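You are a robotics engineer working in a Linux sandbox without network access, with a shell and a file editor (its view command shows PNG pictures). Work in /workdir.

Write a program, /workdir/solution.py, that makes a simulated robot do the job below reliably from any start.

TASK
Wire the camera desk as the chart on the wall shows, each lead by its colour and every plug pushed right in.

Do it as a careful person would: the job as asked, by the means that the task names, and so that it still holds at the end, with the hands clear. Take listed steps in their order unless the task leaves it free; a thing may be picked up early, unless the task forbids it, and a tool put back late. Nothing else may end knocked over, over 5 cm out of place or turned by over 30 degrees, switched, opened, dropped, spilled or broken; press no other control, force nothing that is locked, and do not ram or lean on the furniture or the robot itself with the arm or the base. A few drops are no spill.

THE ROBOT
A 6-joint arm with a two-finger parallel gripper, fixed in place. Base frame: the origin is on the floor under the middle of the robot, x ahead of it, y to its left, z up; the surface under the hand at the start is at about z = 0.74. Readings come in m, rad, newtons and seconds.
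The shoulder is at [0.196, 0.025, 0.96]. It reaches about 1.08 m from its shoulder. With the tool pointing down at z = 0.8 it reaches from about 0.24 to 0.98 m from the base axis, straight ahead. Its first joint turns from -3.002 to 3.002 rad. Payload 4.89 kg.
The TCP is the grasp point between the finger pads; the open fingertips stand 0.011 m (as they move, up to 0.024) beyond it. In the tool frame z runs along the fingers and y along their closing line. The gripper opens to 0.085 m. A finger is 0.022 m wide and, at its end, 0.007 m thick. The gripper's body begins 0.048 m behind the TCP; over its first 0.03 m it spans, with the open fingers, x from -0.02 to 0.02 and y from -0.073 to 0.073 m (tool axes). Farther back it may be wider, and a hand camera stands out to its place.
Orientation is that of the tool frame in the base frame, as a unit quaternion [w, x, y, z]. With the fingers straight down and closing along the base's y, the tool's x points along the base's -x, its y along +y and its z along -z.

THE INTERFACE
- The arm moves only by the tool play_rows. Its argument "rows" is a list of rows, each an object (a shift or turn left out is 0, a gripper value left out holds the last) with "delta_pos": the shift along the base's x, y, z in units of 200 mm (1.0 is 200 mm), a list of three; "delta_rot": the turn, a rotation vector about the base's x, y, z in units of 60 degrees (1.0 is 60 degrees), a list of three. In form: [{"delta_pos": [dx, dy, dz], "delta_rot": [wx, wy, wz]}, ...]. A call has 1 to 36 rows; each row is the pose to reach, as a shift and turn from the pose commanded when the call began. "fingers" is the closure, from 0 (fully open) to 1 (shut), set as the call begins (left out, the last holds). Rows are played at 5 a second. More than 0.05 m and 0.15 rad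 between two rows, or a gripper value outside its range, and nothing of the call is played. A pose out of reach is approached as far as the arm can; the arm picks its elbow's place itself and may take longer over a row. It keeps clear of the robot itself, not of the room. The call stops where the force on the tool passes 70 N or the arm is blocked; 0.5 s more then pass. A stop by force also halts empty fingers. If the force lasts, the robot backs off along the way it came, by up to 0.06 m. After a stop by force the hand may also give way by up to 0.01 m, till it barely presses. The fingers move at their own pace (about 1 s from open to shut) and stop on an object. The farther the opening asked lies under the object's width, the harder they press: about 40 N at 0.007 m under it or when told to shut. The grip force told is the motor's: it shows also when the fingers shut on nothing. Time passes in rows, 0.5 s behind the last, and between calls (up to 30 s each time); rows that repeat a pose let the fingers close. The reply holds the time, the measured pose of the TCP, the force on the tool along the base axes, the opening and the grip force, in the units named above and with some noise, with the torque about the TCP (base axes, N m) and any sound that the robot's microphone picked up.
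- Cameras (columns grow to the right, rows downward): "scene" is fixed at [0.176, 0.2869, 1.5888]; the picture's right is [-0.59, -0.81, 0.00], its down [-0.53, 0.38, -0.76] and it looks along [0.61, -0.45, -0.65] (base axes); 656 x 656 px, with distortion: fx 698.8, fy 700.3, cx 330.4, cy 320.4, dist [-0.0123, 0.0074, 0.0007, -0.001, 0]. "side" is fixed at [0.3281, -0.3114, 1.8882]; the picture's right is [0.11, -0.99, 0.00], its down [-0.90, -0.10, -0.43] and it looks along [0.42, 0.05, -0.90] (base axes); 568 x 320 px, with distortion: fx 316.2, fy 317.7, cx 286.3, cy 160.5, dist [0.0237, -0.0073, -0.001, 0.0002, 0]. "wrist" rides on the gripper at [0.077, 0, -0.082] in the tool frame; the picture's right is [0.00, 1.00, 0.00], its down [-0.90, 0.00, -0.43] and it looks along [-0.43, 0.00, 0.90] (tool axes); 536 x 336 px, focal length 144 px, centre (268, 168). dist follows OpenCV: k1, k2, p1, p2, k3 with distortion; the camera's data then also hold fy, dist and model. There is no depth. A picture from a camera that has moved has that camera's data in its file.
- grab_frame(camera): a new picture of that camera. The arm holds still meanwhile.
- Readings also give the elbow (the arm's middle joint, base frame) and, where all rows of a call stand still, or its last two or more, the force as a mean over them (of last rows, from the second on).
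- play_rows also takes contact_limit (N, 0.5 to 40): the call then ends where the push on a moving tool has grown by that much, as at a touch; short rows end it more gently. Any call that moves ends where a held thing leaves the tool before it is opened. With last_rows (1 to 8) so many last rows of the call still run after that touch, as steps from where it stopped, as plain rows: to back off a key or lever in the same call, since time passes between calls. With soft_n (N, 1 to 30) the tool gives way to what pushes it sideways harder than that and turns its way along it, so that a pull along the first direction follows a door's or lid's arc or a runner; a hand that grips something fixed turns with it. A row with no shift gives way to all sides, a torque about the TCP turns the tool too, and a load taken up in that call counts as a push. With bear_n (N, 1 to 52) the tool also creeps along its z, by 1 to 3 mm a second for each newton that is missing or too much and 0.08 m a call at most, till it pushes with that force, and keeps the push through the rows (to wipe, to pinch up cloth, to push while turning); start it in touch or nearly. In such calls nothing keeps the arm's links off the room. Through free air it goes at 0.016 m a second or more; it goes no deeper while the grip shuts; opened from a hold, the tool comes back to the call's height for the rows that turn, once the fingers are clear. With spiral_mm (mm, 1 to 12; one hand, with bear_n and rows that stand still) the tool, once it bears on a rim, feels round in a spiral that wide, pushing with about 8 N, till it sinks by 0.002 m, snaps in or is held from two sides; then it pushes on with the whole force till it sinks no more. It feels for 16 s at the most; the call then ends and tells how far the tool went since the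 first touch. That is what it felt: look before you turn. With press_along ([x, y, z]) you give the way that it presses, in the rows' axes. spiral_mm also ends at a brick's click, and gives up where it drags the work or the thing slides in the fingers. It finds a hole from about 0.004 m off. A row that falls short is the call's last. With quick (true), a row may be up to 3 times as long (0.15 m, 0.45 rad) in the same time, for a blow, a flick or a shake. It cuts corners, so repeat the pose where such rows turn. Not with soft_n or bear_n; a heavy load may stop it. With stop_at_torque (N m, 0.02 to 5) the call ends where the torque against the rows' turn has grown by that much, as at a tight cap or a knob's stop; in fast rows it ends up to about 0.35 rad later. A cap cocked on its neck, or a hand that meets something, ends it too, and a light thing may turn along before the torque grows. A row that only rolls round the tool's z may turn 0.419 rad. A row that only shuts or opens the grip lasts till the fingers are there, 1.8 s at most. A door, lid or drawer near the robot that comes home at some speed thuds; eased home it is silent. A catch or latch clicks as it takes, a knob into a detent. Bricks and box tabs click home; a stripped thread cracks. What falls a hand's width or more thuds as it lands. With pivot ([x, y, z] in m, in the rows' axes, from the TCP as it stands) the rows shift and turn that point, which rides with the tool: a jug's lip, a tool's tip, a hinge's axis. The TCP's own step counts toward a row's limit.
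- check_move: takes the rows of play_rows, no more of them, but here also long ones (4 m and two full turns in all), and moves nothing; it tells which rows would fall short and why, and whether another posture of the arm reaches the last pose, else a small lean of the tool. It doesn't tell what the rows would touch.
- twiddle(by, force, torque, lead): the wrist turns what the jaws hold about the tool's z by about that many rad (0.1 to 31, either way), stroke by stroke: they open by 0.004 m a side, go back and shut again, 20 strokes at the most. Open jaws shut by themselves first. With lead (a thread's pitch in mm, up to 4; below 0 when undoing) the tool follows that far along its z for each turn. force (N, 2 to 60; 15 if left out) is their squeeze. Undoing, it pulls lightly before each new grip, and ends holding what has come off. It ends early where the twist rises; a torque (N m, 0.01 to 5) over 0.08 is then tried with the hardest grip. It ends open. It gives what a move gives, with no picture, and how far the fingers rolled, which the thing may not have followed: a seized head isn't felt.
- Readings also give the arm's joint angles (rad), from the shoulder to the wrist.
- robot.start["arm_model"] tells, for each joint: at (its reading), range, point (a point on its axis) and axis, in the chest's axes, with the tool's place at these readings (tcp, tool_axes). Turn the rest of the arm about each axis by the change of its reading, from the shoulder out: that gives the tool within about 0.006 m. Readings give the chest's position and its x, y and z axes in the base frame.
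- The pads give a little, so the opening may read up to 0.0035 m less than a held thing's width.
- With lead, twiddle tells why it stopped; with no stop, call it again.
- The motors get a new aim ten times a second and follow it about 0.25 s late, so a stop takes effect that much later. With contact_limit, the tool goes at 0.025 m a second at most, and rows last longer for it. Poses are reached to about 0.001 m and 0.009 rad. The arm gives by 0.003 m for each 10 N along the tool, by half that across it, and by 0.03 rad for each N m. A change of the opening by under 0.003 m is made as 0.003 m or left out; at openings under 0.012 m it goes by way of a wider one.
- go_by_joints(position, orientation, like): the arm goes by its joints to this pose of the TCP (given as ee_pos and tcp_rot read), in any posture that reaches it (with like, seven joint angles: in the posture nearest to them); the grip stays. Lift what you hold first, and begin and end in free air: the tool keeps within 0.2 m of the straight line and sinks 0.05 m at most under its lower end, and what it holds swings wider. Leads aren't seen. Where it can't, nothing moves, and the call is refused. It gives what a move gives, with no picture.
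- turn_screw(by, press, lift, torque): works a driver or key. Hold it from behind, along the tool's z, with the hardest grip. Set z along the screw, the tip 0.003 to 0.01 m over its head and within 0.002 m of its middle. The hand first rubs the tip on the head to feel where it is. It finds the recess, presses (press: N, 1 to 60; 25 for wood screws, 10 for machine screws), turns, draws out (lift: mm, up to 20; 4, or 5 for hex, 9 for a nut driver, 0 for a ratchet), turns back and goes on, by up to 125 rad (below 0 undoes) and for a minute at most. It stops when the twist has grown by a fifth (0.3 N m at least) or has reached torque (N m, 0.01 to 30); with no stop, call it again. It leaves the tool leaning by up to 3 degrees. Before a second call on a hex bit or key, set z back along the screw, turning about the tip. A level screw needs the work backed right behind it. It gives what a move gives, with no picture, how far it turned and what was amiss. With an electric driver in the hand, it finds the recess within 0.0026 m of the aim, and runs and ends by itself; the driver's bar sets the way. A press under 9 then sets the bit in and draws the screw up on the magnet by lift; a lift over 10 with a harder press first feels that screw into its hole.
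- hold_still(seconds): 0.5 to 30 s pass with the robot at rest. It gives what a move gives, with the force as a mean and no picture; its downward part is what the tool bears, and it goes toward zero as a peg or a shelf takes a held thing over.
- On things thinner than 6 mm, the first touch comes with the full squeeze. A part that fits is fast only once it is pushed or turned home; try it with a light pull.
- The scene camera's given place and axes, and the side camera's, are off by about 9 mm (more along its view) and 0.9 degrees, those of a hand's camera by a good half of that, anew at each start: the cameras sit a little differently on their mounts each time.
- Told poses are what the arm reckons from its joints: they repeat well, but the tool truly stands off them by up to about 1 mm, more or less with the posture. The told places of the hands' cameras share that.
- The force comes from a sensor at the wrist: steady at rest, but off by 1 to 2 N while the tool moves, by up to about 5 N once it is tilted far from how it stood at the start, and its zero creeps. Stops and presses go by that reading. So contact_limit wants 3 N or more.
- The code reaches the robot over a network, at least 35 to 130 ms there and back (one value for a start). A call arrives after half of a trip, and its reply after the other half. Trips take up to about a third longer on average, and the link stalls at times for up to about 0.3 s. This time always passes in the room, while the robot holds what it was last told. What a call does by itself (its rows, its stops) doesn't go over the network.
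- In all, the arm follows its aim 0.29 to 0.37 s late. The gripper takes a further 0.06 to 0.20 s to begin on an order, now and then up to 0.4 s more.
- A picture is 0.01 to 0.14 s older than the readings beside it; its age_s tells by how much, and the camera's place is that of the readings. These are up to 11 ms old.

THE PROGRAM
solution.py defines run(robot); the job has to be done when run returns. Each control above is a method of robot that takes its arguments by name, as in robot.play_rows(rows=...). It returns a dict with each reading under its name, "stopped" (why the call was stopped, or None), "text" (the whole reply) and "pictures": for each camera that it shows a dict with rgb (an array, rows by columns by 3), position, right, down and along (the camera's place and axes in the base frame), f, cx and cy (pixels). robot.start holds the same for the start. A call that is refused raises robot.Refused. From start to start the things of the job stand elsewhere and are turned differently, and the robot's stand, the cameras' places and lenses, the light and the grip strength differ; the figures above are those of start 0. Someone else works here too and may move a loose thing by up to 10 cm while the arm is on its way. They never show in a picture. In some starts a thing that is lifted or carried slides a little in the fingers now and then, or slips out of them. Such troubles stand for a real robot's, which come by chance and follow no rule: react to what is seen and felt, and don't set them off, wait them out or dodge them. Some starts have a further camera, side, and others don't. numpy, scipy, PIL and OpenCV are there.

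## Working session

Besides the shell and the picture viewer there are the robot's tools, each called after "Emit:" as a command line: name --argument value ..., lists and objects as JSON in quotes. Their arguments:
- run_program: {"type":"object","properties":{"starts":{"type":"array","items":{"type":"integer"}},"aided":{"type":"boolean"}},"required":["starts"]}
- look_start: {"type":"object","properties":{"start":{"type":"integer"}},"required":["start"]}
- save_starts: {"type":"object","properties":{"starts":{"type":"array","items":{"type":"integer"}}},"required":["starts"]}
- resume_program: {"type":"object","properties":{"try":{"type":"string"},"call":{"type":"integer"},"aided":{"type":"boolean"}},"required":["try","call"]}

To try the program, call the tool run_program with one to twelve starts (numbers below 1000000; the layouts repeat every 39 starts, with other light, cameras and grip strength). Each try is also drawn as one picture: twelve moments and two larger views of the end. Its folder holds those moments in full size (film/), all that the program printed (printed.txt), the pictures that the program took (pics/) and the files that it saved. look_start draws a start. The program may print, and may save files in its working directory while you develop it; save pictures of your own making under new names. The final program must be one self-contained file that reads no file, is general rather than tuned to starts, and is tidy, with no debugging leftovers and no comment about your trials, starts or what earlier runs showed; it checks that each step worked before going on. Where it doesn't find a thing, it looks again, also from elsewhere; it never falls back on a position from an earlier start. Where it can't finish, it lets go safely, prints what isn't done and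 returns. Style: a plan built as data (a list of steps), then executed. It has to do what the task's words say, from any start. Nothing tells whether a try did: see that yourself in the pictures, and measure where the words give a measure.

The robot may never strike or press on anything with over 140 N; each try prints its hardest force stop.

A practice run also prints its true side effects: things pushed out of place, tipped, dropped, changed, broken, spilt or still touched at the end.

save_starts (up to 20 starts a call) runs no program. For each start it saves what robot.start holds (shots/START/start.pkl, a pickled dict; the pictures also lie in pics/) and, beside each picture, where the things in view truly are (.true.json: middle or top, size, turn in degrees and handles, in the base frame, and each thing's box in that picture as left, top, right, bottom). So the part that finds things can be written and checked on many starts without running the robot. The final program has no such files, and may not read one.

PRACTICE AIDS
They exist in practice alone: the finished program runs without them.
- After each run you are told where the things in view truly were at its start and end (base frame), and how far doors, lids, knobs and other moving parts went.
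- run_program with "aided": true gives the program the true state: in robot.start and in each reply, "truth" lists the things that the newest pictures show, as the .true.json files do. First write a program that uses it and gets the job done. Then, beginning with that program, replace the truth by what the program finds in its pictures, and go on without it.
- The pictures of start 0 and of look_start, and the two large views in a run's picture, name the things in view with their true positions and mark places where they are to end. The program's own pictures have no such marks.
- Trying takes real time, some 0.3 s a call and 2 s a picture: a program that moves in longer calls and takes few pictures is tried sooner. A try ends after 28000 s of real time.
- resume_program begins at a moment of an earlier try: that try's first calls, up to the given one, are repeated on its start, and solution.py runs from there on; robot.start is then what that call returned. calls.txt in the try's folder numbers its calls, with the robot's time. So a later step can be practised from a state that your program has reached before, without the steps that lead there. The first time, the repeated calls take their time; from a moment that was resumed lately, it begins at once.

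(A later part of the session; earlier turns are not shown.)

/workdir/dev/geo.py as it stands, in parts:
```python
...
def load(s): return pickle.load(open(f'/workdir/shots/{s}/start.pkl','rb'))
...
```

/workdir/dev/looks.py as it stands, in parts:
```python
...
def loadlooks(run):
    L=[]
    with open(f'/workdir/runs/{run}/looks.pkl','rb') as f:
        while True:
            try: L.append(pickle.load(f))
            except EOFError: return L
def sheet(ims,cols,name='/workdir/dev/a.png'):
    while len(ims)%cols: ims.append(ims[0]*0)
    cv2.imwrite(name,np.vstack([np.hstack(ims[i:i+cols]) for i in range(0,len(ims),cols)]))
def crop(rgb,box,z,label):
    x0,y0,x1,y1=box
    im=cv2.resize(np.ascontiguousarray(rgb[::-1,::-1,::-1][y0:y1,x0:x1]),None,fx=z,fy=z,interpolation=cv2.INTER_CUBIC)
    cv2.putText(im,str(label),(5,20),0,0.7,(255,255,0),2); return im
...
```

```bash
cd /workdir/dev && cat p4_arm.py p5_plan.py dbg.py
```

```text
# ---------------------------------------------------------------- the arm

def tool_frame(reply):
    w, x, y, z = reply["tcp_rot"]
    return Frame(np.array(reply["ee_pos"], float), Rotation.from_quat([x, y, z, w]).as_matrix())


class Linkage:
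    """The arm's joints, to tell whether a pose is within easy reach."""

    def __init__(self, start):
        model = start["arm_model"]
        self.rest, self.points, self.axes = (np.array(model[key]) for key in ("at", "point", "axis"))
        self.chest = Frame(np.array(start["chest position"]), np.array(start["chest axes"]).T)
        self.tool = Frame(np.array(model["tcp"]), np.array(model["tool_axes"]).T)

    def reaches(self, pose, bend=0.4):
        """Whether the tool gets there with the elbow still bent by that much."""
        angles = self.rest.copy()
        for _ in range(40):
            link, points, axes = self.chest, [], []
            for point, axis, angle in zip(self.points, self.axes, angles - self.rest):
                points.append(link.out(point))
                axes.append(link.axes @ axis)
                swing = turn(axis * angle)
                link = link.carry(Frame(point - swing @ point, swing))
            tool = link.carry(self.tool)
            miss = np.r_[pose.origin - tool.origin, rotvec(pose.axes @ tool.axes.T)]
            if np.linalg.norm(miss) < 1e-4:
                return bend < angles[3] < 2.7
            jacobian = np.c_[np.cross(axes, tool.origin - np.array(points)), axes].T
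            change = jacobian.T @ np.linalg.solve(jacobian @ jacobian.T + 1e-4 * np.eye(6), miss)
            angles += change * min(1.0, 0.3 / abs(change).max())
        return False


class Arm:
    """Straight moves to given poses, and the pictures of the hand camera."""

    def __init__(self, robot):
        self.robot = robot
        self.reply = robot.start
        self.aim = tool_frame(robot.start)
        self.mount = np.zeros(6)
        self.reaches = Linkage(robot.start).reaches

    @property
    def tool(self):
        return tool_frame(self.reply)

    @property
    def gap(self):
        return self.reply["finger_gap"]

    @property
    def heard_snap(self):
        return "snap" in self.reply["text"]

    def rows_to(self, goals, step, rest):
        rows, last = [], self.aim
        for goal in goals:
            shift, swing = goal.origin - last.origin, rotvec(goal.axes @ last.axes.T)
            count = int(max(np.ceil(np.linalg.norm(shift) / step), np.ceil(np.linalg.norm(swing) / 0.12), 1))
            rows += [Frame(last.origin + shift * k / count, turn(swing * k / count) @ last.axes) for k in range(1, count + 1)]
            last = goal
        return rows + [last] * rest

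    def play(self, poses, **options):
        rows = [{"delta_pos": ((pose.origin - self.aim.origin) / 0.2).tolist(),
                 "delta_rot": (rotvec(pose.axes @ self.aim.axes.T) / (np.pi / 3)).tolist()} for pose in poses]
        self.reply = self.robot.play_rows(rows=rows, **options)
        DEBUG('play', arm=self, goal=poses[-1], options=options)
        self.aim = self.tool if self.reply["stopped"] else poses[-1]
        return self.reply["stopped"]

    def move(self, *goals, step=0.04, rest=1, gap=None, **options):
        """Go through the goals in turn; tells why the arm stopped short, if it did."""
        if gap is not None:
            options["fingers"] = float(np.clip(1 - gap / 0.0855, 0, 1))
        poses = self.rows_to(goals, step, rest)
        for first in range(0, len(poses), 36):
            stopped = self.play(poses[first:first + 36], **options)
            if stopped:
                return stopped
        return None

    def feel(self, *goals, limit=8, step=0.005):
        """Move slowly and stop at a touch."""
        return self.move(*goals, step=step, contact_limit=limit)

    def travel(self, *goals, gap=None):
        """Move through free air."""
        self.aim = self.tool
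        if self.move(*goals, gap=gap):
            raise Trouble("the arm was stopped on its way")

    def settle(self, goal):
        """Take out the small error that a move leaves."""
        self.aim = self.tool
        self.move(goal)

    def grip(self, gap):
        self.move(self.aim, gap=gap, rest=0)

    def look(self, mask_hand=True):
        reply = self.robot.grab_frame(camera="wrist")
        DEBUG('look', arm=self, reply=reply)
        return HandView(reply["pictures"]["wrist"], self.mount, self.tool, hand_parts(self.gap) if mask_hand else [])


# ---------------------------------------------------------------- choosing a grip

@dataclass
class Grip:
    """Where the tool goes to take hold, and how far the fingers are open on the way."""
    tool: Frame
    opening: float


def grip_pose(spot, lean, height):
    """The tool with its fingertips across the spot's x axis, their lowest corner that far under the spot."""
    axes = tool_axes(0.0, lean)
    tips = np.array([0.0, 0.0, FINGER / 2 * np.sin(lean) - height])
    return spot.carry(Frame(tips - axes[:, 2] * TIP, axes))


def backed_off(tool, level):
    """The tool drawn back along its fingers till the TCP is at that level."""
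    return tool.shifted(tool.axes[:, 2] * min(level - tool.origin[2], 0.1) / tool.axes[2, 2])


def hand_cloud(gap):
    """Points all over the hand and its camera, in the tool's frame."""
    pieces = hand_parts(gap) + [CAMERA_BOX]
    return np.concatenate([(share * piece[:, None] + (1 - share) * piece).reshape(-1, 3)
                           for piece in pieces for share in (0.25, 0.5)])


def hits_units(units, grip):
    points = units.into(grip.tool.out(hand_cloud(grip.opening)))
    return ((points[:, 0] > -0.003) & (points[:, 2] < KEYS_Z + 0.008)).any()


def meets_seated(units, obstacles, grip):
    """How many points of plugs that stand out of their ports the hand would meet."""
    places = units.into(obstacles)
    x, y, z = grip.tool.into(obstacles[(places[:, 0] > -0.04) & (places[:, 2] > 0.028)]).T
    girth = np.interp(TIP - z, [0, 0.018, 0.036, 0.05], [0.008, 0.014, 0.016, 0.036])
    return ((abs(x) < 0.016) & (abs(y) < grip.opening / 2 + girth) & (z < TIP)).sum()


def in_the_way(units, obstacles, grip):
    """How many points lie under or between the fingers, or would stop the hand."""
    x, y, z = grip.tool.into(obstacles).T
    under = (abs(x) < FINGER / 2 + 0.001) & (abs(y) < grip.opening / 2 + 0.0075) & (z < TIP + 0.002)
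    return under.sum() + meets_seated(units, obstacles, grip)


def covering(obstacles, plug, kind, lean):
    """How many points lie over a plug, in the way of its lift."""
    x, y, z = plug.into(obstacles).T
    x = x + z * np.tan(lean)
    return ((z > 0.002) & (abs(y) < kind.width / 2) & (x > -kind.length) & (x < kind.nose + 0.002)).sum()


def plan_grasp(desk, arm, colour, plug, seat):
    """The best clear grip on a plug that also brings it to its seat, or None."""
    kind, units = KINDS[colour], desk.units
    if abs(wrap(plug.heading - units.heading)) > MOST_TURN or abs(plug.pitch) > 0.3 or abs(plug.axes[2, 1]) > 0.6:
        return None
    obstacles = desk.obstacles(colour, desk.trace(colour, plug))
    obstacles = obstacles[np.linalg.norm(obstacles - plug.origin, axis=1) < 0.12]
    options = []
    for lean in np.radians([15, 20, 25, 30, 35, 40, 45]):
        for back in (0.018, 0.015, 0.022):
            spot = Frame(plug.out([-back, 0, 0]), turn_z(plug.heading))
            tool = grip_pose(spot, lean, min(THICK / 2, spot.origin[2] - units.origin[2] - 0.0015))
            if back == 0.018 and not (arm.reaches(tool) and arm.reaches(seat.carry(plug.relate(tool)))):
                break
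            for room in (0.013, 0.007):
                grip = Grip(tool, kind.width + room)
                count = in_the_way(units, obstacles, grip) + covering(obstacles, plug, kind, lean)
                if count <= 4 and not hits_units(units, grip):
                    options.append((count + 10 * lean + 200 * (abs(back - 0.018) - room), grip))
    return min(options, key=lambda option: option[0])[1] if options else None


def trailed(path, shift):
    """Where the points of a path end up when its last one is dragged by the shift."""
    path = path.copy()
    for _ in range(10):
        path[-1] += shift / 10
        for k in range(len(path) - 2, -1, -1):
            link = path[k] - path[k + 1]
            path[k] = path[k + 1] + 0.008 * link / np.linalg.norm(link)
    return path


@dataclass
class Tug:
    """A grip on a plug's body or on its cable, and where the tool drags it."""
    grip: Grip
    width: float
    spot: np.ndarray
    end: Grip


def tug_grips(desk, arm, colour, path, obstacles):
    """The clear grips on a plug's body or its cable: index on the path, width and grip."""
    units = desk.units
    for k in [1, 2, 3] + list(range(7, len(path) - 1, 2)):
        along = path[k - 1] - path[k + 1]
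        heading = units.heading + wrap(2 * (np.arctan2(along[1], along[0]) - units.heading)) / 2
        width, floor = (KINDS[colour].width, 0.0015) if k < 4 else (2 * CABLE_RADIUS, -0.0025)
        height = min(THICK / 2 - min(floor, 0), path[k, 2] - units.origin[2] - floor)
        for lean, room in product(np.radians([0, 10, 20, 30]), (0.012, 0.007)):
            grip = Grip(grip_pose(Frame(path[k], turn_z(heading)), lean, height), width + room)
            if in_the_way(units, obstacles, grip) <= 2 and not hits_units(units, grip) and arm.reaches(grip.tool):
                yield k, width, grip
                break


def plan_tug(desk, arm, colour, plug, anchor, tried):
    """The tug after which a plug most likely lies free, or None.

    anchor is where the lead's other end is plugged in, if it is; tried holds the spots of earlier tugs.
    """
    units, kind, path = desk.units, KINDS[colour], desk.trace(colour, plug)
    obstacles = desk.obstacles(colour, path)
    heights = obstacles[:, 2] - units.origin[2]
    anything, raised = cKDTree(obstacles[:, :2]), cKDTree(obstacles[heights > 0.012, :2])
    turned = wrap(plug.heading - units.heading)
    options = []
    for k, width, grip in tug_grips(desk, arm, colour, path, obstacles):
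        by_body = k < 4
        low = obstacles[(heights < 0.016) & (heights > (0.007 if by_body else 0)), :2] - path[2, :2]
        backward = np.arctan2(*(path[k + 1] - path[k - 1])[1::-1])
        swing = turn_z(-np.sign(turned) * np.clip(abs(turned) - 0.5, 0, 1.5) if by_body else 0.0)
        veers = np.radians(np.arange(-180, 180, 20) if by_body else np.arange(-60, 61, 20))
        for veer, distance in product(veers, (0.02, 0.035, 0.05, 0.075, 0.1, 0.13)):
            shift = turn_z(backward + veer)[:, 0] * distance
            end = path[k] + shift
            body = end + (path[:5] - path[k]) @ swing.T if by_body else trailed(path[:k + 1], shift)[:5]
            x, y, _ = units.into(np.r_[body, [end]]).T
            if x.min() < -0.34 or x.max() > -0.02 - kind.nose or y.min() < -0.48 or y.max() > 0.42:
                continue
            if anchor is not None and np.linalg.norm(end - anchor) > CABLE - 0.008 * k:
                continue
            room = min(anything.query(body[:, :2])[0].min(), 0.032)
            track = path[k, :2] + np.linspace(0.012, distance, 8)[:, None] * shift[:2] / distance
            brushing = np.maximum(0.022 - raised.query(track)[0], 0).max()
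            # What lies low in the plug's own track is pushed along with it.
            travel = (body[2] - path[2])[:2]
            ahead, aside = (low @ np.array([travel, travel[::-1] * [-1, 1]]).T / np.linalg.norm(travel)).T
            ploughed = ((ahead > 0.008) & (ahead < np.linalg.norm(travel) + 0.012) & (abs(aside) < 0.012)).sum() > 4
            skew = abs(wrap(np.arctan2(*(body[0] - body[4])[1::-1]) - units.heading))
            cost = 1000 * (2 * brushing - room) + 18 * ploughed + 30 * distance + 8 * max(skew - 0.7, 0)
            cost += 0 if by_body else 2 + 0.4 * k + 1.5 * abs(veer)
            cost += sum(6 for spot in tried if np.linalg.norm(spot - path[k]) < 0.012)
            tool = Frame(end + swing @ (grip.tool.origin - path[k]), swing @ grip.tool.axes)
            options.append((cost, Tug(grip, width, path[k], Grip(tool, width + (0.011 if by_body else 0.04)))))
    for _, tug in sorted(options, key=lambda option: option[0])[:200]:
        if not hits_units(units, tug.end) and not meets_seated(units, obstacles, tug.end) and arm.reaches(tug.end.tool):
            return tug
    return None


import pickle as _pk, time as _tm
_DBG = open('debug.txt', 'w')
_KNOWN = ('clock', 'ee_pos', 'tcp_rot', 'ft_force', 'wrist_torque', 'finger_gap', 'finger_force', 'joint angles', 'elbow', 'chest position', 'chest axes', "joints allow a turn about the tool's z of")
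_LOOKS = []; _ST = dict(desk=0, U=None, n=dict(tug=0, TROUBLE=0, search=0))
def SAY(*a):
    np.set_printoptions(suppress=True, linewidth=200)
    print(*a, file=_DBG, flush=True)
def _mm(v): return (np.asarray(v) * 1000).round(1)
def _true(colour, near):
    ts = [t for t in (_LOOKS[-1] or []) if t['name'] == colour + ' plug']
    if not ts: return None, None
    t = min(ts, key=lambda t: np.linalg.norm(np.array(t['centre']) - near))
    R = turn_z(np.radians(t['yaw'] + 90)) @ turn([0, -np.radians(t['tilt'] - 90), 0])
    return Frame(np.array(t['centre']) + R[:, 0] * (0.084 - t['size'][2]) / 2, R), t
def DEBUG(kind, **k):
    U = _ST['U']
    if kind == 'fit':
        SAY('mount', _mm(k['mount']), 'units', k['units'].origin.round(4), np.degrees(k['units'].heading).round(2), k['counts'])
    elif kind == 'rack':
        j = k['job']; _ST['U'] = j.units
        _pk.dump((j.units.origin, j.units.axes, j.ports, j.arm.mount), open('rack.pkl', 'wb'))
    elif kind == 'play':
        a = k['arm']; r = a.reply
        o = ' '.join(f"{x[:3]}={y:.2f}" for x, y in k['options'].items())
        at = a.tool.origin if U is None else U.into(a.tool.origin)
        SAY(f"    t{r['clock']} at", _mm(at), 'err', _mm(a.tool.origin - k['goal'].origin), (rotvec(a.tool.axes @ k['goal'].axes.T) * 1000).round(0), 'F', r['ft_force'], 'gap', r['finger_gap'], o,
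              [l.replace("the force on the tool changed by as much as was asked; the commanded pose now lies on the row's line, as far along as the tool got", 'TOUCH') for l in r['text'].split('\n') if l.split(':')[0] not in _KNOWN] or '')
    elif kind == 'look':
        a = k['arm']
        rec = dict(picture=k['reply']['pictures']['wrist'], truth=k['reply'].get('truth'), tool=(a.tool.origin, a.tool.axes), gap=a.gap, mount=a.mount, clock=a.reply['clock'])
        with open('looks.pkl', 'ab') as f: _pk.dump(rec, f)
        _LOOKS.append(rec['truth']); a.robot_look = len(_LOOKS) - 1; SAY('    look', len(_LOOKS) - 1)
    elif kind == 'desk':
        d = k['desk']; _ST['desk'] += 1
        _pk.dump((d.points, d.labels), open(f"desk{_ST['desk']}.pkl", 'wb')); SAY('  desk', _ST['desk'], len(d.views), 'views, look', len(_LOOKS) - 1)
    elif kind == 'plug':
        SAY('   plug', k['colour'], _mm(k['at']), round(k['fit'], 2), k['stub'])
    elif kind == 'grasp':
        p, g = k['plug'], k['grip']; tp, t = _true(k['colour'], p.origin)
        SAY('GRASP', k['colour'], k['port'], _mm(U.into(p.origin)), 'h', round(np.degrees(wrap(p.heading - U.heading))), 'p', round(np.degrees(p.pitch), 1),
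            *(() if tp is None else ('err', _mm(tp.into(p.origin)), 'tilt', t['tilt'])), 'BLOCKED' if g is None else f"lean {np.degrees(np.arccos(-g.tool.axes[2, 2])):.0f} open {g.opening:.3f}")
    elif kind == 'in hand':
        a = k['arm']; h, s = k['held'], k['seen']; tp, t = _true(k['colour'], a.tool.out(h.origin))
        def d(f): r = h.relate(f); return f"{_mm(r.origin)} {np.degrees(r.pitch):.1f}"
        SAY('  hand seen', d(s), 'fit', round(k['fit'], 2), *(() if tp is None else ('true', d(a.tool.relate(tp)))))
    elif kind == 'end':
        print('END', _ST['n'], 'clock', k['job'].arm.reply['clock'], 'filled', len(k['job'].filled))
    else:
        if kind in _ST['n']: _ST['n'][kind] += 1
        SAY(' ', kind, *[f'{a}={_mm(b) if isinstance(b, np.ndarray) else round(b, 4) if isinstance(b, float) else b}' for a, b in k.items()])
```

```bash
cd /workdir/dev && cat p6_job.py; cat log.sh; cat desks.py; cat lib.py
```

```text
# ---------------------------------------------------------------- the job

# Poses of the tool for finding the ports: x, y, z in the units' frame, heading and lean in degrees.
SURVEY = [(-0.07, 0.20, 0.14, 30, 30), (-0.09, 0.26, 0.20, 0, 12), (-0.05, 0.26, 0.11, 0, 35),
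          (-0.08, 0.12, 0.13, -35, 35), (-0.05, 0.10, 0.11, 0, 35), (-0.07, -0.02, 0.10, 0, 48),
          (-0.05, -0.10, 0.11, 0, 35), (-0.08, -0.10, 0.13, 30, 35), (-0.09, -0.12, 0.20, 0, 12),
          (-0.06, -0.23, 0.11, 0, 38), (-0.07, -0.35, 0.11, 0, 42), (-0.08, -0.25, 0.13, -35, 35)]
# Poses of the tool for looking over the leads, in a zigzag along the units; a second row lies farther back.
ZIGZAG = [(-0.08, 0.15, 12), (-0.19, 0.17, 16), (-0.05, 0.16, 4), (-0.14, 0.14, 20)]
STATIONS = [(x - back, y, z, 0, lean) for back in (0.0, 0.15)
            for y, (x, z, lean) in zip(np.arange(-0.52, 0.45, 0.08), ZIGZAG * 4)]
HOVER_Z, CARRY_Z = 0.095, 0.07
AIM_HIGH = 0.0008
# Where to try next, sideways and upward, when a plug's nose meets the rim.
SEARCH = np.array([(0, 2), (0, -2), (1.5, 0), (-1.5, 0), (0, 4), (0, -4), (1.5, 2), (-1.5, 2), (1.5, -2), (-1.5, -2)]) / 1000


class Job:
    """What the robot knows of the desk, and the things it does there."""

    def __init__(self, robot):
        self.robot = robot
        self.arm = Arm(robot)
        self.units = None
        self.ports = {}
        self.filled = set()
        self.last_seen = {}
        self.views = {}

    # ------------------------------------------------------------ looking

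    def pose(self, x, y, z, heading, lean):
        """A pose of the tool given in the units' frame, drawn in toward the robot if it is out of reach."""
        pose = self.units.carry(Frame(np.array([x, y, z]), tool_axes(np.radians(heading), np.radians(lean))))
        for _ in range(30):
            if self.arm.reaches(pose, 0.3):
                break
            pose.origin[:2] *= 0.985
        return pose

    def look_from(self, station):
        self.arm.travel(self.pose(*station), gap=OPEN)
        return self.arm.look()

    def find_ports(self):
        self.units, score = max((find_units(View(p)) for c, p in self.robot.start["pictures"].items() if c != "wrist"), key=lambda a: a[1])
        self.units, score = find_units(self.look_from((-0.25, 0, 0.27, 0, 20)))
        views = [self.look_from(station) for station in SURVEY]
        self.arm.mount, self.units, self.ports = fit_ports(views, self.units)
        DEBUG('rack', job=self)

    def scan(self, low_y, high_y, far_back):
        """The desk between two values of y; views are kept until the hand touches something."""
        stations = [s for s in STATIONS[:None if far_back else len(STATIONS) // 2] if low_y - 0.2 < s[1] < high_y + 0.2]
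        missing = [station for station in stations if station not in self.views]
        missing.sort(key=lambda station: station[1])
        if missing and self.units.into(self.arm.tool.origin)[1] > (missing[0][1] + missing[-1][1]) / 2:
            missing.reverse()
        for station in missing:
            self.views[station] = self.look_from(station)
        desk = Desk([self.views[station] for station in stations], self.units, max(low_y - 0.22, -0.57), high_y + 0.22)
        DEBUG('desk', desk=desk)
        return desk

    def seat(self, port):
        """The frame of a plug that is right in."""
        return Frame(self.ports[port], self.units.axes)

    def loose_plugs(self, desk, colour, ports):
        """The plugs of a lead that are not at its ports, from left to right."""
        middle = [-KINDS[colour].length / 2, 0, 0]
        loose = [plug for plug in desk.plugs(colour)
                 if all(np.linalg.norm(plug.out(middle) - self.seat(port).out(middle)) > 0.012 for port in ports)]
        return sorted(loose, key=lambda plug: -self.units.into(plug.origin)[1])

    def find_plugs(self, colour, ports):
        """A close scan of the desk round a lead's loose plugs, and those plugs."""
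        wanted = len(set(ports) - self.filled)
        expected = self.last_seen.get(colour, np.mean([PORTS[port][0] for port in ports]))
        for low_y, high_y, far_back in ((expected, expected, False), (expected - 0.05, expected + 0.05, True), (-0.4, 0.3, True)):
            plugs = self.loose_plugs(self.scan(low_y, high_y, far_back), colour, ports)
            if len(plugs) >= wanted:
                break
            if far_back or not plugs:
                self.views = {}
        if not plugs:
            raise Trouble(f"no loose {colour} plug was found")
        x, y, _ = self.units.into([plug.origin for plug in plugs]).T
        self.last_seen[colour] = y.mean()
        desk = self.scan(y.min(), y.max(), x.min() < -0.15)
        return desk, self.loose_plugs(desk, colour, ports)

    # ------------------------------------------------------------ handling

    def level(self, height):
        return self.units.origin[2] + height

    def laid_flat(self, plug):
        """A plug's frame without the small errors of sight, if it lies flat on the desk."""
        if abs(plug.pitch) < 0.05 and plug.origin[2] < self.level(THICK / 2 + 0.0032):
            return Frame(np.r_[plug.origin[:2], self.level(THICK / 2)], turn_z(plug.heading))
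        # The shaded underside makes a plug seem higher than it is.
        return plug.shifted(-0.001 * UP)

    def hover(self, grip, colour, plug):
        """Go over a grip and make sure that the plug still lies where it was seen."""
        self.arm.travel(backed_off(grip.tool, self.level(HOVER_Z)), gap=grip.opening)
        self.views = {}
        seen, fit = fit_plug([self.arm.look()], colour, plug, [0.003, 0.003, 0.0005, 0.02, 0.02, 0.05], (0.005, 0.002))
        DEBUG('hover', shift=plug.into(seen.origin), fit=fit)
        if fit < 0.45 or np.linalg.norm(seen.origin - plug.origin) > 0.004:
            raise Trouble(f"the {colour} plug has moved")

    def let_go(self, opening):
        """Open the fingers a little and draw them out the way they came."""
        self.arm.grip(opening)
        if self.arm.feel(backed_off(self.arm.tool, self.level(HOVER_Z))):
            self.arm.grip(opening + 0.012)
            self.arm.feel(backed_off(self.arm.tool, self.level(HOVER_Z)), limit=12)

    def take(self, grip, width):
        """Go down to a grip, or to the desk if that is higher, and shut the fingers on a thing of that width."""
        arm = self.arm
        arm.aim = arm.tool
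        arm.feel(grip.tool, limit=6, step=0.004)
        sunk = min(grip.tool.out([FINGER / 2, 0, TIP])[2] - self.level(0.0), 0.0)
        if arm.tool.origin[2] > grip.tool.origin[2] - sunk + 0.0025:
            self.let_go(grip.opening)
            raise Trouble("something lay under the fingers")
        arm.grip(max(width - 0.012, 0))
        gap = arm.gap
        if abs(gap - width) > 0.0022:
            self.let_go(grip.opening)
            raise Trouble(f"the fingers shut to {gap:.4f} m")

    def seen_in_hand(self, colour, held, doubt):
        """The held plug's frame in the tool's, by the hand camera."""
        view = self.arm.look(mask_hand=False)
        tool = self.arm.tool
        seen, fit = fit_plug([view], colour, tool.carry(held), [doubt, 1e-4, doubt, 1e-3, 25 * doubt, 1e-3],
                             (0.004, 0.002, 0.0015), ends_only=True)
        DEBUG('in hand', colour=colour, arm=self.arm, held=held, seen=tool.relate(seen), fit=fit)
        return tool.relate(seen), fit

    def carry(self, width, *goals):
        self.arm.aim = self.arm.tool
        stopped = self.arm.feel(*goals)
        if self.arm.gap < width - 0.003:
            raise Trouble("the plug slipped out")
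        if stopped:
            raise Trouble("the lead caught on something")

    def push_in(self, home, kind):
        """Push the held plug into its port; home is the tool's pose with the plug right in."""
        arm, (way, left, up) = self.arm, self.units.axes.T
        rim = -kind.nose

        def press(aim, depth, limit):
            arm.feel(aim.shifted(way * depth), limit=limit, step=0.0025)
            return way @ (arm.tool.origin - home.origin), arm.heard_snap

        depth, snapped = press(home, 0.009, 22)
        aim, rim = home, min(depth, rim + 0.003)
        for sideways, upward in SEARCH:
            if snapped or depth > rim + 0.001:
                break
            aim = home.shifted(left * sideways + up * upward)
            arm.move(arm.aim.shifted(way * (rim - 0.004 - way @ (arm.aim.origin - home.origin))), aim.shifted(way * (rim - 0.004)))
            depth, snapped = press(aim, rim + 0.007, 11)
        for limit in (24, 32, 40):
            if snapped or depth <= rim + 0.001:
                break
            depth, snapped = press(aim, 0.013, limit)
        DEBUG('pushed', depth=depth, snapped=snapped, offset=self.units.axes.T @ (arm.tool.origin - home.origin))
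        arm.move(arm.aim.shifted(way * (way @ (arm.tool.origin - arm.aim.origin) + (0.0005 if snapped else 0))))
        return snapped

    def plug_in(self, colour, plug, grip, port):
        """Take a plug and push it into a port; failing that, lay it down again."""
        arm, kind, way = self.arm, KINDS[colour], self.units.axes[:, 0]
        self.hover(grip, colour, plug)
        self.take(grip, kind.width)
        taken = arm.tool
        # The pads centre the plug and square it up.
        held = taken.relate(plug)
        slope = np.arctan2(held.axes[2, 0], held.axes[0, 0])
        held = Frame(held.origin * [1, 0, 1], turn([0, -slope, 0]))
        lifted = backed_off(taken, taken.origin[2] + CARRY_Z - THICK / 2)
        way_back = [lifted, taken]
        try:
            first, fit = self.seen_in_hand(colour, held, 0.002)
            home = self.seat(port).shifted(UP * AIM_HIGH).carry(held.inverse())
            before = home.shifted(-way * (kind.nose + 0.007))
            above = before.shifted(UP * (CARRY_Z - PORT_Z) - way * 0.012)
            self.carry(kind.width, lifted, above, before)
            way_back = [before, above] + way_back
            later, fit = self.seen_in_hand(colour, first, 0.004)
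            arm.settle(before)
            if not self.push_in(home, kind):
                raise Trouble(f"the {colour} plug did not go into {port}")
        except Trouble:
            if arm.gap > kind.width - 0.003:
                arm.feel(*way_back, limit=12)
            raise
        finally:
            self.let_go(kind.width + 0.008)
        self.filled.add(port)

    def tug(self, colour, plug, anchor, tried):
        """Drag a plug that cannot be taken to a place where it lies free."""
        x, y, _ = self.units.into(plug.origin)
        tug = plan_tug(self.scan(y, y, True), self.arm, colour, plug, anchor, tried)
        if tug is None:
            raise Trouble(f"the {colour} plug cannot be got at")
        DEBUG('tug', spot=self.units.into(tug.spot), width=tug.width, shift=self.units.axes.T @ (tug.end.tool.origin - tug.grip.tool.origin))
        tried.append(tug.spot)
        self.hover(tug.grip, colour, plug)
        self.take(tug.grip, tug.width)
        arm = self.arm
        arm.aim = start = arm.tool
        end = tug.end.tool.shifted(UP * (start.origin[2] - tug.grip.tool.origin[2]))
        # A cable is let go just over the desk with the fingers wide, lest it cling to a pad.
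        laid = [end.shifted(UP * 0.001)] if tug.width > 0.01 else []
        arm.feel(start.shifted(UP * 0.008), end.shifted(UP * 0.008), *laid, limit=6)
        self.let_go(tug.end.opening)

    # ------------------------------------------------------------ the steps

    def connect(self, colour, ports, yields_to):
        """Plug both ends of a lead in, the left end into the left port."""
        ports = sorted(ports, key=lambda port: -PORTS[port][0])
        tried = []
        for _ in range(12):
            if self.filled >= set(ports):
                return
            try:
                desk, plugs = self.find_plugs(colour, ports)
                if len(plugs) == 2:
                    self.filled -= set(ports)
                empty = [port for port in ports if port not in self.filled]
                for plug, port in zip(map(self.laid_flat, plugs), empty):
                    grip = plan_grasp(desk, self.arm, colour, plug, self.seat(port))
                    DEBUG('grasp', colour=colour, port=port, plug=plug, grip=grip, job=self)
                    if grip:
                        self.plug_in(colour, plug, grip, port)
                        break
                else:
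                    if plugs:
                        if desk.crowding(colour, plugs[0]) in yields_to:
                            raise Covered(desk.crowding(colour, plugs[0]))
                        anchor = next((self.ports[port] for port in ports if port in self.filled), None)
                        self.tug(colour, plugs[0], anchor, tried)
            except Trouble as trouble:
                print(f"{colour} lead: {trouble}; trying again")
                DEBUG('TROUBLE', what=str(trouble))
                self.views = {}
        raise Trouble(f"the {colour} lead is not plugged in")


WIRING = [("red", "OVERHEAD out", "switcher CAM 1"), ("blue", "HOB CAM out", "switcher CAM 2"), ("yellow", "MONITOR in", "switcher MONITOR"),
          ("green", "COOK MIC out", "switcher MIC"), ("purple", "RECORDER in", "switcher RECORD")]


def run(robot):
    job = Job(robot)
    job.find_ports()
    pending, postponed = list(WIRING), set()
    while pending:
        step = colour, *ports = pending.pop(0)
        later = [other[0] for other in pending]
        try:
            job.connect(colour, ports, [] if colour in postponed else later)
        except Covered as covered:
            DEBUG('postponed', colour=colour, by=covered.colour)
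            postponed.add(colour)
            pending.insert(0, pending.pop(later.index(covered.colour)))
            pending.insert(1, step)
        except Trouble as trouble:
            print(trouble)
    job.look_from((-0.25, 0, 0.27, 0, 20))
    DEBUG('end', job=job)
grep -v "^    " /workdir/runs/$1/debug.txt | grep -vE "^   plug|hover|  desk" | awk '/^GRASP/{if(l)print l; l=$0; next} /hand seen|pushed/{sub(/^ +/,""); gsub(/hand seen /,""); l=l" | "$0; next} {if(l)print l; l=""; print} END{print l}' | sed -E 's/ +/ /g; s/GRASP //; s/switcher //; s/pushed depth=/D/; s/snapped=True//; s/offset=//; s/\[ /[/g; s/ \]/]/g; s/ fit / f/g; s/ true / T/g; s/ open 0.0/ o/; s/ lean / L/; s/ tilt / t/' | cut -c1-${2:-230}
exec(open('lib.py').read())
run=sys.argv[1]; U,ports,mount=rack(run); ims=[]; L=None
for a in sys.argv[2:]:
    if a[0]=='L':
        L=L or loadlooks(run); ims.append(crop(L[int(a[1:])]['picture']['rgb'],(68,6,468,336),1,a)); continue
    if a[0]=='M':
        L=L or loadlooks(run); ims.append(crop(labelim(hv(L[int(a[1:])])),(68,6,468,336),1,a)); continue
    P,l=pickle.load(open(f'/workdir/runs/{run}/desk{a}.pkl','rb')); y=U.into(P)[:,1]
    ims.append(top(U,P,l,(y.min()+y.max())/2,a))
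sheet(ims,4)
import sys,time,pickle
exec(open('/workdir/dev/p1_base.py').read()); [exec(open('/workdir/dev/'+f).read(),globals()) for f in ('p2_survey.py','p3_leads.py','p4_arm.py','p5_plan.py','p6_job.py')]
from looks import *
np.set_printoptions(suppress=True,linewidth=200,precision=4)
VERB=[0]
def DEBUG(kind,**k):
    if VERB[0]: print(kind,k)
def hv(l,mount=None): return HandView(l['picture'],l['mount'] if mount is None else mount,Frame(*l['tool']),hand_parts(l['gap']))
def tplug(t):
    h=np.radians(t['yaw']+90); R=turn_z(h); nose=t['size'][2]-0.042
    return Frame(np.array(t['centre'])+R[:,0]*(0.042-nose)/2,R)
def show_fit(v,colour,plug,z=10,half=20,reach=2,gamma=1.0,label=''):
    kind=KINDS[colour]; c=v.project(plug.out([-0.021,0,0])).round().astype(int)
    M=np.array([[z,0,-(c[0]-half)*z+(z-1)/2],[0,z,-(c[1]-half)*z+(z-1)/2]],float)
    im=cv2.warpAffine(((v.rgb[...,::-1]/255.)**gamma*255).astype(np.uint8),M,(2*half*z,2*half*z),flags=cv2.INTER_CUBIC)
    pts,n=outline_points(v,plug,kind); px=v.project(plug.out(pts)); e,seen=find_edges(v,colour,px,n,reach)
    f=lambda p:tuple((M@np.r_[p,1]).round().astype(int).tolist())
    for p,nn,ee in zip(px,n,e):
        cv2.circle(im,f(p),2,(255,255,255),-1)
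        if np.isfinite(ee): cv2.circle(im,f(p+nn*ee),2,(255,0,255),-1)
    im=np.ascontiguousarray(im[::-1,::-1]); cv2.putText(im,str(label),(5,20),0,0.6,(255,255,0),2)
    return im
PAL=np.array(list(COLOURS.values()))[:,::-1]
def rack(run):
    o,a,ports,mount=pickle.load(open(f'/workdir/runs/{run}/rack.pkl','rb')); return Frame(o,a),ports,mount
def top(U,points,labels,yc,label='',half=0.2,depth=0.33,s=1000):
    P=U.into(points); o=np.argsort(P[:,2]); P=P[o]; labels=labels[o]
    im=np.full((int(depth*s),int(2*half*s),3),30,np.uint8)
    for p,l in zip(P,labels):
        c,r=int((yc+half-p[1])*s),int(-p[0]*s); col=PAL[l-1]*(0.6+p[2]*12)+p[2]*1500
        cv2.rectangle(im,(c-1,r-1),(c+1,r+1),np.clip(col,0,255).tolist(),-1)
    cv2.putText(im,str(label),(5,im.shape[0]-8),0,0.6,(255,255,0),2); cv2.rectangle(im,(0,0),im.shape[1::-1],(90,90,90),1); return im
def labelim(v): return np.where(v.labels[...,None]>0,PAL[v.labels.astype(int)-1][...,::-1],0).astype(np.uint8)
```

```bash
cd /workdir/dev && ls ../runs; bash log.sh 009_start11 200; echo; bash log.sh 009_start26 200; echo; bash log.sh 009_start2 200; cat looks.py; ls ../runs/009_start2 ../runs/009_start2/film
```

```text
003_start0
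004_start0
004_start21
004_start26
005_start0
006_start0
007_start11
007_start2
007_start22
007_start26
007_start27
007_start30
007_start7
007_start8
008_start0
009_start11
009_start2
009_start26
009_start7
mount [1.5 -3.5 -0.9 -3.5 2.3 -1.7] units [0.8417 -0.2701 0.7412] -0.02 [3 6 6 6 5 6 7 7 5 3]
red OVERHEAD out [-35.5 279.6 7.] h -9 p -0.0 err [-0. 0. 1.2] t90 L15 o34 | [-0.6 0. 1.] 2.2 f0.85 T[0. -0.4 -1.2] -0.0 | [1.1 -0. -0.1] 1.9 f0.81 T[0.1 -0.3 -2.] -2.2 | D0.0008  [0.8 0.1 -0.4]
red CAM 1 [-47.7 205.8 7.] h -8 p -0.0 err [-0.3 -0.1 1.2] t90 L15 o34 | [-0.2 -0. 1.] 2.2 f0.88 T[0.3 0. -1.2] -0.0 | [0.2 0. -0.1] 1.7 f0.91 T[-0.3 0.2 -1.6] -2.2 | D0.0007  [0.7 -0.1 -0.3]
blue HOB CAM out [-16.3 120.4 7.] h -18 p -0.0 err [0.6 0.6 1.2] t90 L40 o28 | [0.5 0. 0.8] 1.8 f0.73 T[0.1 0.7 -1.2] -0.0 | [0.8 0. 0.2] 0.2 f0.81 T[-0.3 -0.3 -1.7] -1.5 | D0.0006  [0.6 0. -0.7]
blue CAM 2 [-38.8 48.7 7.] h -20 p -0.0 err [0.3 0.6 1.2] t90 L20 o34 | [0.1 0. 0.3] 0.6 f0.88 T[-0.3 -0. -1.2] -0.0 | [1.2 0. 0.3] 1.9 f0.92 T[-0.4 0.1 -1.7] -0.5 | D0.0004  [0.4 0.2 -0.5]
yellow MONITOR [-82.4 -34. 7.] h 22 p 0.0 err [-0. -0.3 1.2] t90 L15 o34 | [0.2 0. 0.4] 1.1 f0.88 T[-0.3 -0.5 -1.2] -0.0 | [0.7 -0. -0.5] 1.4 f0.85 T[-0. -0.2 -1.6] -0.9 | D0.0006  [0.6 -0.1 -0.4]
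yellow MONITOR in [-44.4 -118. 7.] h -8 p -0.0 err [-0.1 0.4 1.2] t90 L15 o34 | [-0. 0. 0.6] 1.6 f0.88 T[0.1 0.1 -1.2] 0.0 | [-0.1 -0. -0.9] 0.9 f0.9 T[-0.2 0.1 -2.3] -1.8 | D0.0011  [1.1 -0.1 0.]
green MIC [-122. -284.2 7.] h -60 p -0.0 err [0.4 0.4 1.2] t90 L40 o21 | [0.4 -0. -0.] -0.7 f0.88 T[0.1 0.6 -1.2] -0.0 | [-0.3 -0. 0.7] 2.4 f0.88 T[-1. -0.5 -1.1] 0.8 | D0.0005  [0.5 -0.3 0.1]
green COOK MIC out [-136.6 -203. 6.5] h -82 p -5.7 err [0.2 0. 0.5] t83 BLOCKED
 tug spot=[-137.7 -195.1 8.3] width=0.014 shift=[-15.8 -12.3 0.]
 TROUBLE what=something lay under the fingers
green COOK MIC out [-149.3 -196. 6.4] h -101 p -4.7 err [0.1 0.5 1.1] t85 L15 o21 | [0. 0. 0.8] 0.9 f0.79 T[-0.1 -0.2 -1.1] -0.3 | [-1.1 0. 1.7] 3.4 f0.8 T[-0.9 0.1 -1.4] -1.0 | D0.0013  [1.3 -0.1 -1.
purple RECORD [-139.4 -289. 7.] h -1 p -0.0 err [-0.3 0.5 1.2] t90 L15 o34 | [0.5 0. -0.] 0.6 f0.92 T[0.3 0.3 -1.2] -0.0 | [0.8 -0. -0.1] 2.1 f0.9 T[-1.2 -0.5 -1.5] -0.6 | D0.0008  [0.8 -0.3 -0.4]
purple RECORDER in [-137.1 -347.7 7.] h -72 p -0.0 err [-0.7 1. 1.2] t90 L35 o34 | [0.5 0. 0.4] -0.1 f0.55 T[1. 0.4 -1.2] 0.0 | [-1. -0. 1.4] 3.9 f0.85 T[0.2 -0.6 -0.2] 4.5 | D-0.0002  [-0.2 -0.2 -0.7

mount [-1. 1.4 10. -1. 4.8 -5.6] units [0.7416 -0.2195 0.7395] 0.07 [2 5 6 5 5 5 7 6 5 3]
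red OVERHEAD out [-44.8 298.6 7.] h 14 p 0.0 err [-0.3 0.8 -0.5] t90 L15 o34 | [-0.6 -0. 0.8] 2.3 f0.88 T[0.3 -0.3 0.5] 0.0 | [0.6 0. 0.3] 1.9 f0.77 T[0.4 -0.5 0.1] -2.3 | D0.0007  [0.7 -0.5 -0.4]
red CAM 1 [-25.1 226.3 7.] h 10 p 0.0 err [0.1 1.2 -0.5] t90 L15 o34 | [-1.4 -0. 1.8] 3.7 f0.92 T[0. 0.4 0.5] -0.0 | [0.7 0. -0.4] 0.2 f0.91 T[1.7 -0.3 -1.9] -3.6 | D0.0004  [0.4 -0. -0.8]
blue HOB CAM out [-42.7 122.5 7.] h 9 p 0.0 err [-0.4 1.4 -0.5] t90 BLOCKED
blue CAM 2 [-26.1 48.9 7.] h 10 p 0.0 err [-0.6 1.9 -0.5] t90 L15 o34 | [-0.2 0. 1.1] 2.1 f0.89 T[0.7 0.3 0.5] 0.0 | [0.9 0. 0.3] 1.6 f0.92 T[0.4 -0.1 -0.2] -1.9 | D0.0004  [0.4 -0.4 -0.5]
blue HOB CAM out [-42.9 122.6 7.] h 5 p 0.0 err [-0.8 1.9 -0.5] t90 BLOCKED
 TROUBLE what=the blue plug cannot be got at
blue HOB CAM out [-42.8 122.6 7.] h 4 p 0.0 err [-0.7 2. -0.5] t90 BLOCKED
 tug spot=[-203.4 113.3 8.4] width=0.005 shift=[55.6 -117.5 0.]
blue HOB CAM out [-46.6 102.4 7.] h 25 p 0.0 err [0.2 1.1 -0.5] t90 BLOCKED
 tug spot=[-97.6 79.4 8.] width=0.005 shift=[-124.1 38.7 0.]
blue HOB CAM out [-202.7 181.2 7.] h 76 p 0.0 err [0.4 0.4 -0.5] t90 L15 o34 | [1.2 -0. -1.1] -1.8 f0.75 T[-0.4 0.3 0.5] 0.0 | [-1. 0. 1.6] 3.5 f0.89 T[-0.9 0.4 1.7] 1.8 | D0.0007  [0.7 -0.3 -0.5]
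yellow MONITOR [-96.7 -3.1 7.] h -42 p -0.0 err [-0.4 -0.3 -0.7] t87 L15 o34 | [0.5 0. 0.5] 0.5 f0.89 T[0.4 -0.2 0.7] -3.0 | [1.2 0. 0.] 0.7 f0.92 T[0.7 -0.5 -0.2] -3.5 | D-0.0003  [-0.3 -0. -0.1]
yellow MONITOR in [-108.5 -97.3 7.] h -38 p -0.0 err [-1.4 0.4 -0.5] t90 L15 o34 | [0. 0. 0.5] 1.2 f0.89 T[0.7 0.3 0.5] 0.0 | [0.2 0. 0.9] 2.9 f0.92 T[0.6 0.1 -0.4] -1.3 | D-0.0003  [-0.3 -0.6 -0.5]
green MIC [-97.3 -147.4 7.] h 24 p 0.0 err [0.2 0.5 -0.5] t90 BLOCKED
green COOK MIC out [-69.4 -218.8 7.] h 21 p 0.0 err [0.1 0.4 -0.5] t90 L15 o27 | [-1.1 0. 2.2] 3.2 f0.88 T[-0.1 -0.1 0.5] -0.0 | [-0.7 0. 0.4] 1.8 f0.89 T[1.2 -0.6 -1.6] -3.1 | D0.0008  [0.8 -0.2 -0.6
green MIC [-84.5 -135.6 7.] h 36 p 0.0 err [-0.3 0.5 -0.5] t90 BLOCKED
 tug spot=[-91. -140.3 7.7] width=0.014 shift=[28.3 41.2 0.]
green MIC [-56. -94. 7.] h 40 p 0.0 err [0.4 0.5 -0.5] t90 L15 o27 | [-0.7 0. 1.4] 2.0 f0.81 T[-0.4 0.3 0.5] -0.0 | [-1.1 0. 1.2] 2.3 f0.83 T[0.6 -0.1 -0.6] -2.3 | D0.0023  [2.3 -0.5 -1.]
purple RECORD [-83.6 -331.9 7.] h -54 p -6.8 err [-0.6 0.5 -0.6] t83 L15 o34 | [0.2 0. -0.2] 0.2 f0.83 T[1.2 0.2 1.] 0.8 | [0.6 0. 1.2] 3.8 f0.93 T[0.9 -0.1 1.] 0.3 | D0.0003  [0.3 -0.6 -0.5]
purple RECORDER in [-87.9 -375.3 7.] h -56 p -0.0 err [-1.5 0.9 -0.5] t90 L15 o34 | [0.6 0. -0.1] 0.2 f0.75 T[1.5 -0.1 0.8] 1.0 | [-0. 0. 1.8] 2.9 f0.89 T[0.3 -0.3 0.5] -0.0 | D-0.0011  [-1.1 -0.4 -0.

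mount [-2.4 3.4 2.2 0.2 6.4 5.] units [0.8417 -0.2697 0.7409] 0.03 [4 6 6 6 5 6 7 7 5 3]
red OVERHEAD out [-107. 276.4 7.] h 21 p 0.0 err [0.5 0.7 0.9] t90 L15 o34 | [0. 0. -0.3] 0.1 f0.89 T[-0.5 -0.3 -0.9] 0.0 | [0.4 0. 0.6] 2.0 f0.89 T[-0.4 -0.2 0.2] 0.1 | D0.001  [1. -0.3 -0.3]
red CAM 1 [-59.6 192.9 7.] h -16 p -0.0 err [0. 0.8 0.9] t90 L15 o34 | [-0.3 0. 0.5] 1.7 f0.89 T[-0. -0.2 -0.9] -0.0 | [0.5 0. 0.3] 1.7 f0.92 T[0.2 -0.4 -1.8] -1.7 | D0.0007  [0.7 -0.5 -0.2]
blue HOB CAM out [-114.6 146.3 7.] h 21 p 0.0 err [0.8 0.7 0.9] t90 BLOCKED
blue CAM 2 [-95. 71.9 7.] h 20 p 0.0 err [0.4 0.5 1.1] t86 L15 o34 | [1.2 0. -0.5] -1.5 f0.92 T[-0.4 -0.8 -0.8] -3.0 | [0.4 0. 0.2] 1.7 f0.92 T[-1.6 0.1 -0.7] -1.5 | D0.0011  [1.1 -0.6 -0.2]
blue HOB CAM out [-114.5 146.1 7.] h 20 p 0.0 err [0.9 0.5 0.9] t90 BLOCKED
 tug spot=[-122. 143.3 7.] width=0.021 shift=[46.8 17.5 0.]
blue HOB CAM out [-55.4 170. 7.] h 27 p 0.0 err [0.5 -0.4 0.9] t90 L15 o34 | [0.3 -0. 0.] 0.9 f0.93 T[-0.9 -0.5 -0.9] 0.0 | [0.5 0. -0.2] 1.6 f0.92 T[-0.5 0. -1.2] -1.1 | D0.0013  [1.3 -0. -0.4]
yellow MONITOR [-65.9 3.7 7.] h -29 p -0.0 err [0.3 0.2 0.9] t90 L15 o34 | [-0.1 0. 1.] 1.5 f0.82 T[0.1 -0. -0.9] -0.0 | [1.4 0. -0.7] 1.6 f0.88 T[1. -0.2 -1.7] -1.5 | D0.0  [0. -0.5 -0.5]
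yellow MONITOR in [-71.6 -77.5 7.] h -21 p -0.0 err [-0.2 -0. 0.9] t90 L15 o34 | [0.2 0. 0.3] 1.2 f0.86 T[0.2 0.3 -0.9] -0.0 | [0.2 -0. 1.1] 3.5 f0.92 T[-0.4 0.6 -1.1] -1.2 | D0.0005  [0.5 -0.5 -0.5]
green MIC [-59.9 -68.8 7.] h -3 p -5.6 err [0.8 1.1 0.8] t83 L15 o27 | [-1.1 0. 1.4] 2.9 f0.87 T[-0.9 -0.3 -0.7] -0.4 | [-1. 0. 1.2] 1.4 f0.86 T[0.3 0.4 -2.6] -3.7 | D0.0013  [1.3 -0.4 -0.5]
green COOK MIC out [-56.4 -143. 7.] h -15 p -0.0 err [0.4 1.1 0.9] t90 L15 o27 | [-1.6 0. 1.8] 3.1 f0.88 T[-0.4 -0.4 -0.9] -0.0 | [-1.2 0.1 1.3] 0.0 f0.88 T[0.7 0. -3.5] -3.1 | D0.0014  [1.4 -0.7 -0.2
purple RECORD [-108.5 -288.4 7.] h -25 p -0.0 err [0. 1. 0.9] t90 L15 o34 | [0.4 0. -0.1] 0.1 f0.88 T[0.5 0.7 -0.9] 0.0 | [0.7 0. 0.6] 2.3 f0.93 T[-0.5 0.2 -0.5] -0.1 | D0.0004  [0.4 -0.5 0.1]
purple RECORDER in [-138.8 -345.7 7.] h -72 p -0.0 err [-1.2 0.3 0.9] t90 L35 o34 | [0.9 0. -0.5] -1.9 f0.84 T[1.2 0.1 -0.9] 0.0 | [-0.7 0. 1.7] 2.2 f0.64 T[-0. -0.6 -0.3] 2.0 | D-0.0007  [-0.7 -0.5 -
import pickle,cv2,numpy as np,sys,glob
def loadlooks(run):
    L=[]
    with open(f'/workdir/runs/{run}/looks.pkl','rb') as f:
        while True:
            try: L.append(pickle.load(f))
            except EOFError: return L
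def sheet(ims,cols,name='/workdir/dev/a.png'):
    while len(ims)%cols: ims.append(ims[0]*0)
    cv2.imwrite(name,np.vstack([np.hstack(ims[i:i+cols]) for i in range(0,len(ims),cols)]))
def crop(rgb,box,z,label):
    x0,y0,x1,y1=box
    im=cv2.resize(np.ascontiguousarray(rgb[::-1,::-1,::-1][y0:y1,x0:x1]),None,fx=z,fy=z,interpolation=cv2.INTER_CUBIC)
    cv2.putText(im,str(label),(5,20),0,0.7,(255,255,0),2); return im
if __name__=='__main__':
    L=loadlooks(sys.argv[1]); mode=sys.argv[2]; idx=[int(a) for a in sys.argv[3:]]
    box,z,cols={'c':((208,70,328,190),3,5),'m':((148,50,388,230),2,3),'f':((0,0,536,336),1,3)}[mode]
    sheet([crop(L[i]['picture']['rgb'],box,z,i) for i in idx],cols)
../runs/009_start2:
calls.txt
debug.txt
desk1.pkl
desk10.pkl
desk11.pkl
desk12.pkl
desk13.pkl
desk14.pkl
desk15.pkl
desk16.pkl
desk17.pkl
desk18.pkl
desk19.pkl
desk2.pkl
desk20.pkl
desk21.pkl
desk22.pkl
desk23.pkl
desk3.pkl
desk4.pkl
desk5.pkl
desk6.pkl
desk7.pkl
desk8.pkl
desk9.pkl
film
film.png
looks.pkl
pics
printed.txt
rack.pkl
solution.py

../runs/009_start2/film:
00_0s.png
01_25s.png
02_47s.png
03_72s.png
04_100s.png
05_127s.png
06_158s.png
07_200s.png
08_257s.png
09_327s.png
10_391s.png
11_475s.png
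```

```bash
cd /workdir/dev && cat geo.py; ls ../shots | head -50 | tr '\n' ' '; ls ../shots/0 ../shots/0/pics; python3 - <<'E'
import json
for t in json.load(open('/workdir/shots/0/pics/000_scene.true.json'))[:40] if isinstance(json.load(open('/workdir/shots/0/pics/000_scene.true.json')),list) else json.load(open('/workdir/shots/0/pics/000_scene.true.json')).items():
    s=str(t)
    if 'plug' not in s: print(s[:260])
E
```

```text
import numpy as np,cv2,pickle
def load(s): return pickle.load(open(f'/workdir/shots/{s}/start.pkl','rb'))
def Rof(p): 
    R=np.array([p['right'],p['down'],p['along']],float).T
    u,_,vt=np.linalg.svd(R); return u@vt
def K(p): return np.array([[p['f'],0,p['cx']],[0,p.get('fy',p['f']),p['cy']],[0,0,1.]])
def ray(p,uv):
    n=cv2.undistortPoints(np.array(uv,float).reshape(-1,1,2),K(p),np.array(p.get('dist',np.zeros(5)),float)).reshape(-1,2)
    return np.c_[n,np.ones(len(n))]@Rof(p).T
def onz(p,uv,z):
    r=ray(p,uv);c=np.array(p['position']);return c+r*((z-c[2])/r[:,2])[:,None]
def proj(p,X):
    X=(np.array(X,float).reshape(-1,3)-p['position'])@Rof(p)
    return cv2.projectPoints(X,np.zeros(3),np.zeros(3),K(p),np.array(p.get('dist',np.zeros(5)),float))[0].reshape(-1,2)
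0 1 10 11 12 13 14 15 16 17 18 19 2 20 21 22 23 24 25 26 27 28 29 3 30 31 32 33 34 35 36 37 38 4 5 6 7 8 9 ../shots/0:
pics
start.pkl

../shots/0/pics:
000_scene.json
000_scene.png
000_scene.true.json
000_side.json
000_side.png
000_side.true.json
000_wrist.json
000_wrist.png
000_wrist.true.json
('time_s', 0.0)
```

```bash
cd /workdir/dev && python3 - <<'E'
exec(open('lib.py').read())
L=loadlooks('009_start2')
ims=[crop(L[i]['picture']['rgb'],(0,0,536,336),1,i) for i in (0,1,2,3)]
sheet(ims,2)
E
```

```text
(no output)
```

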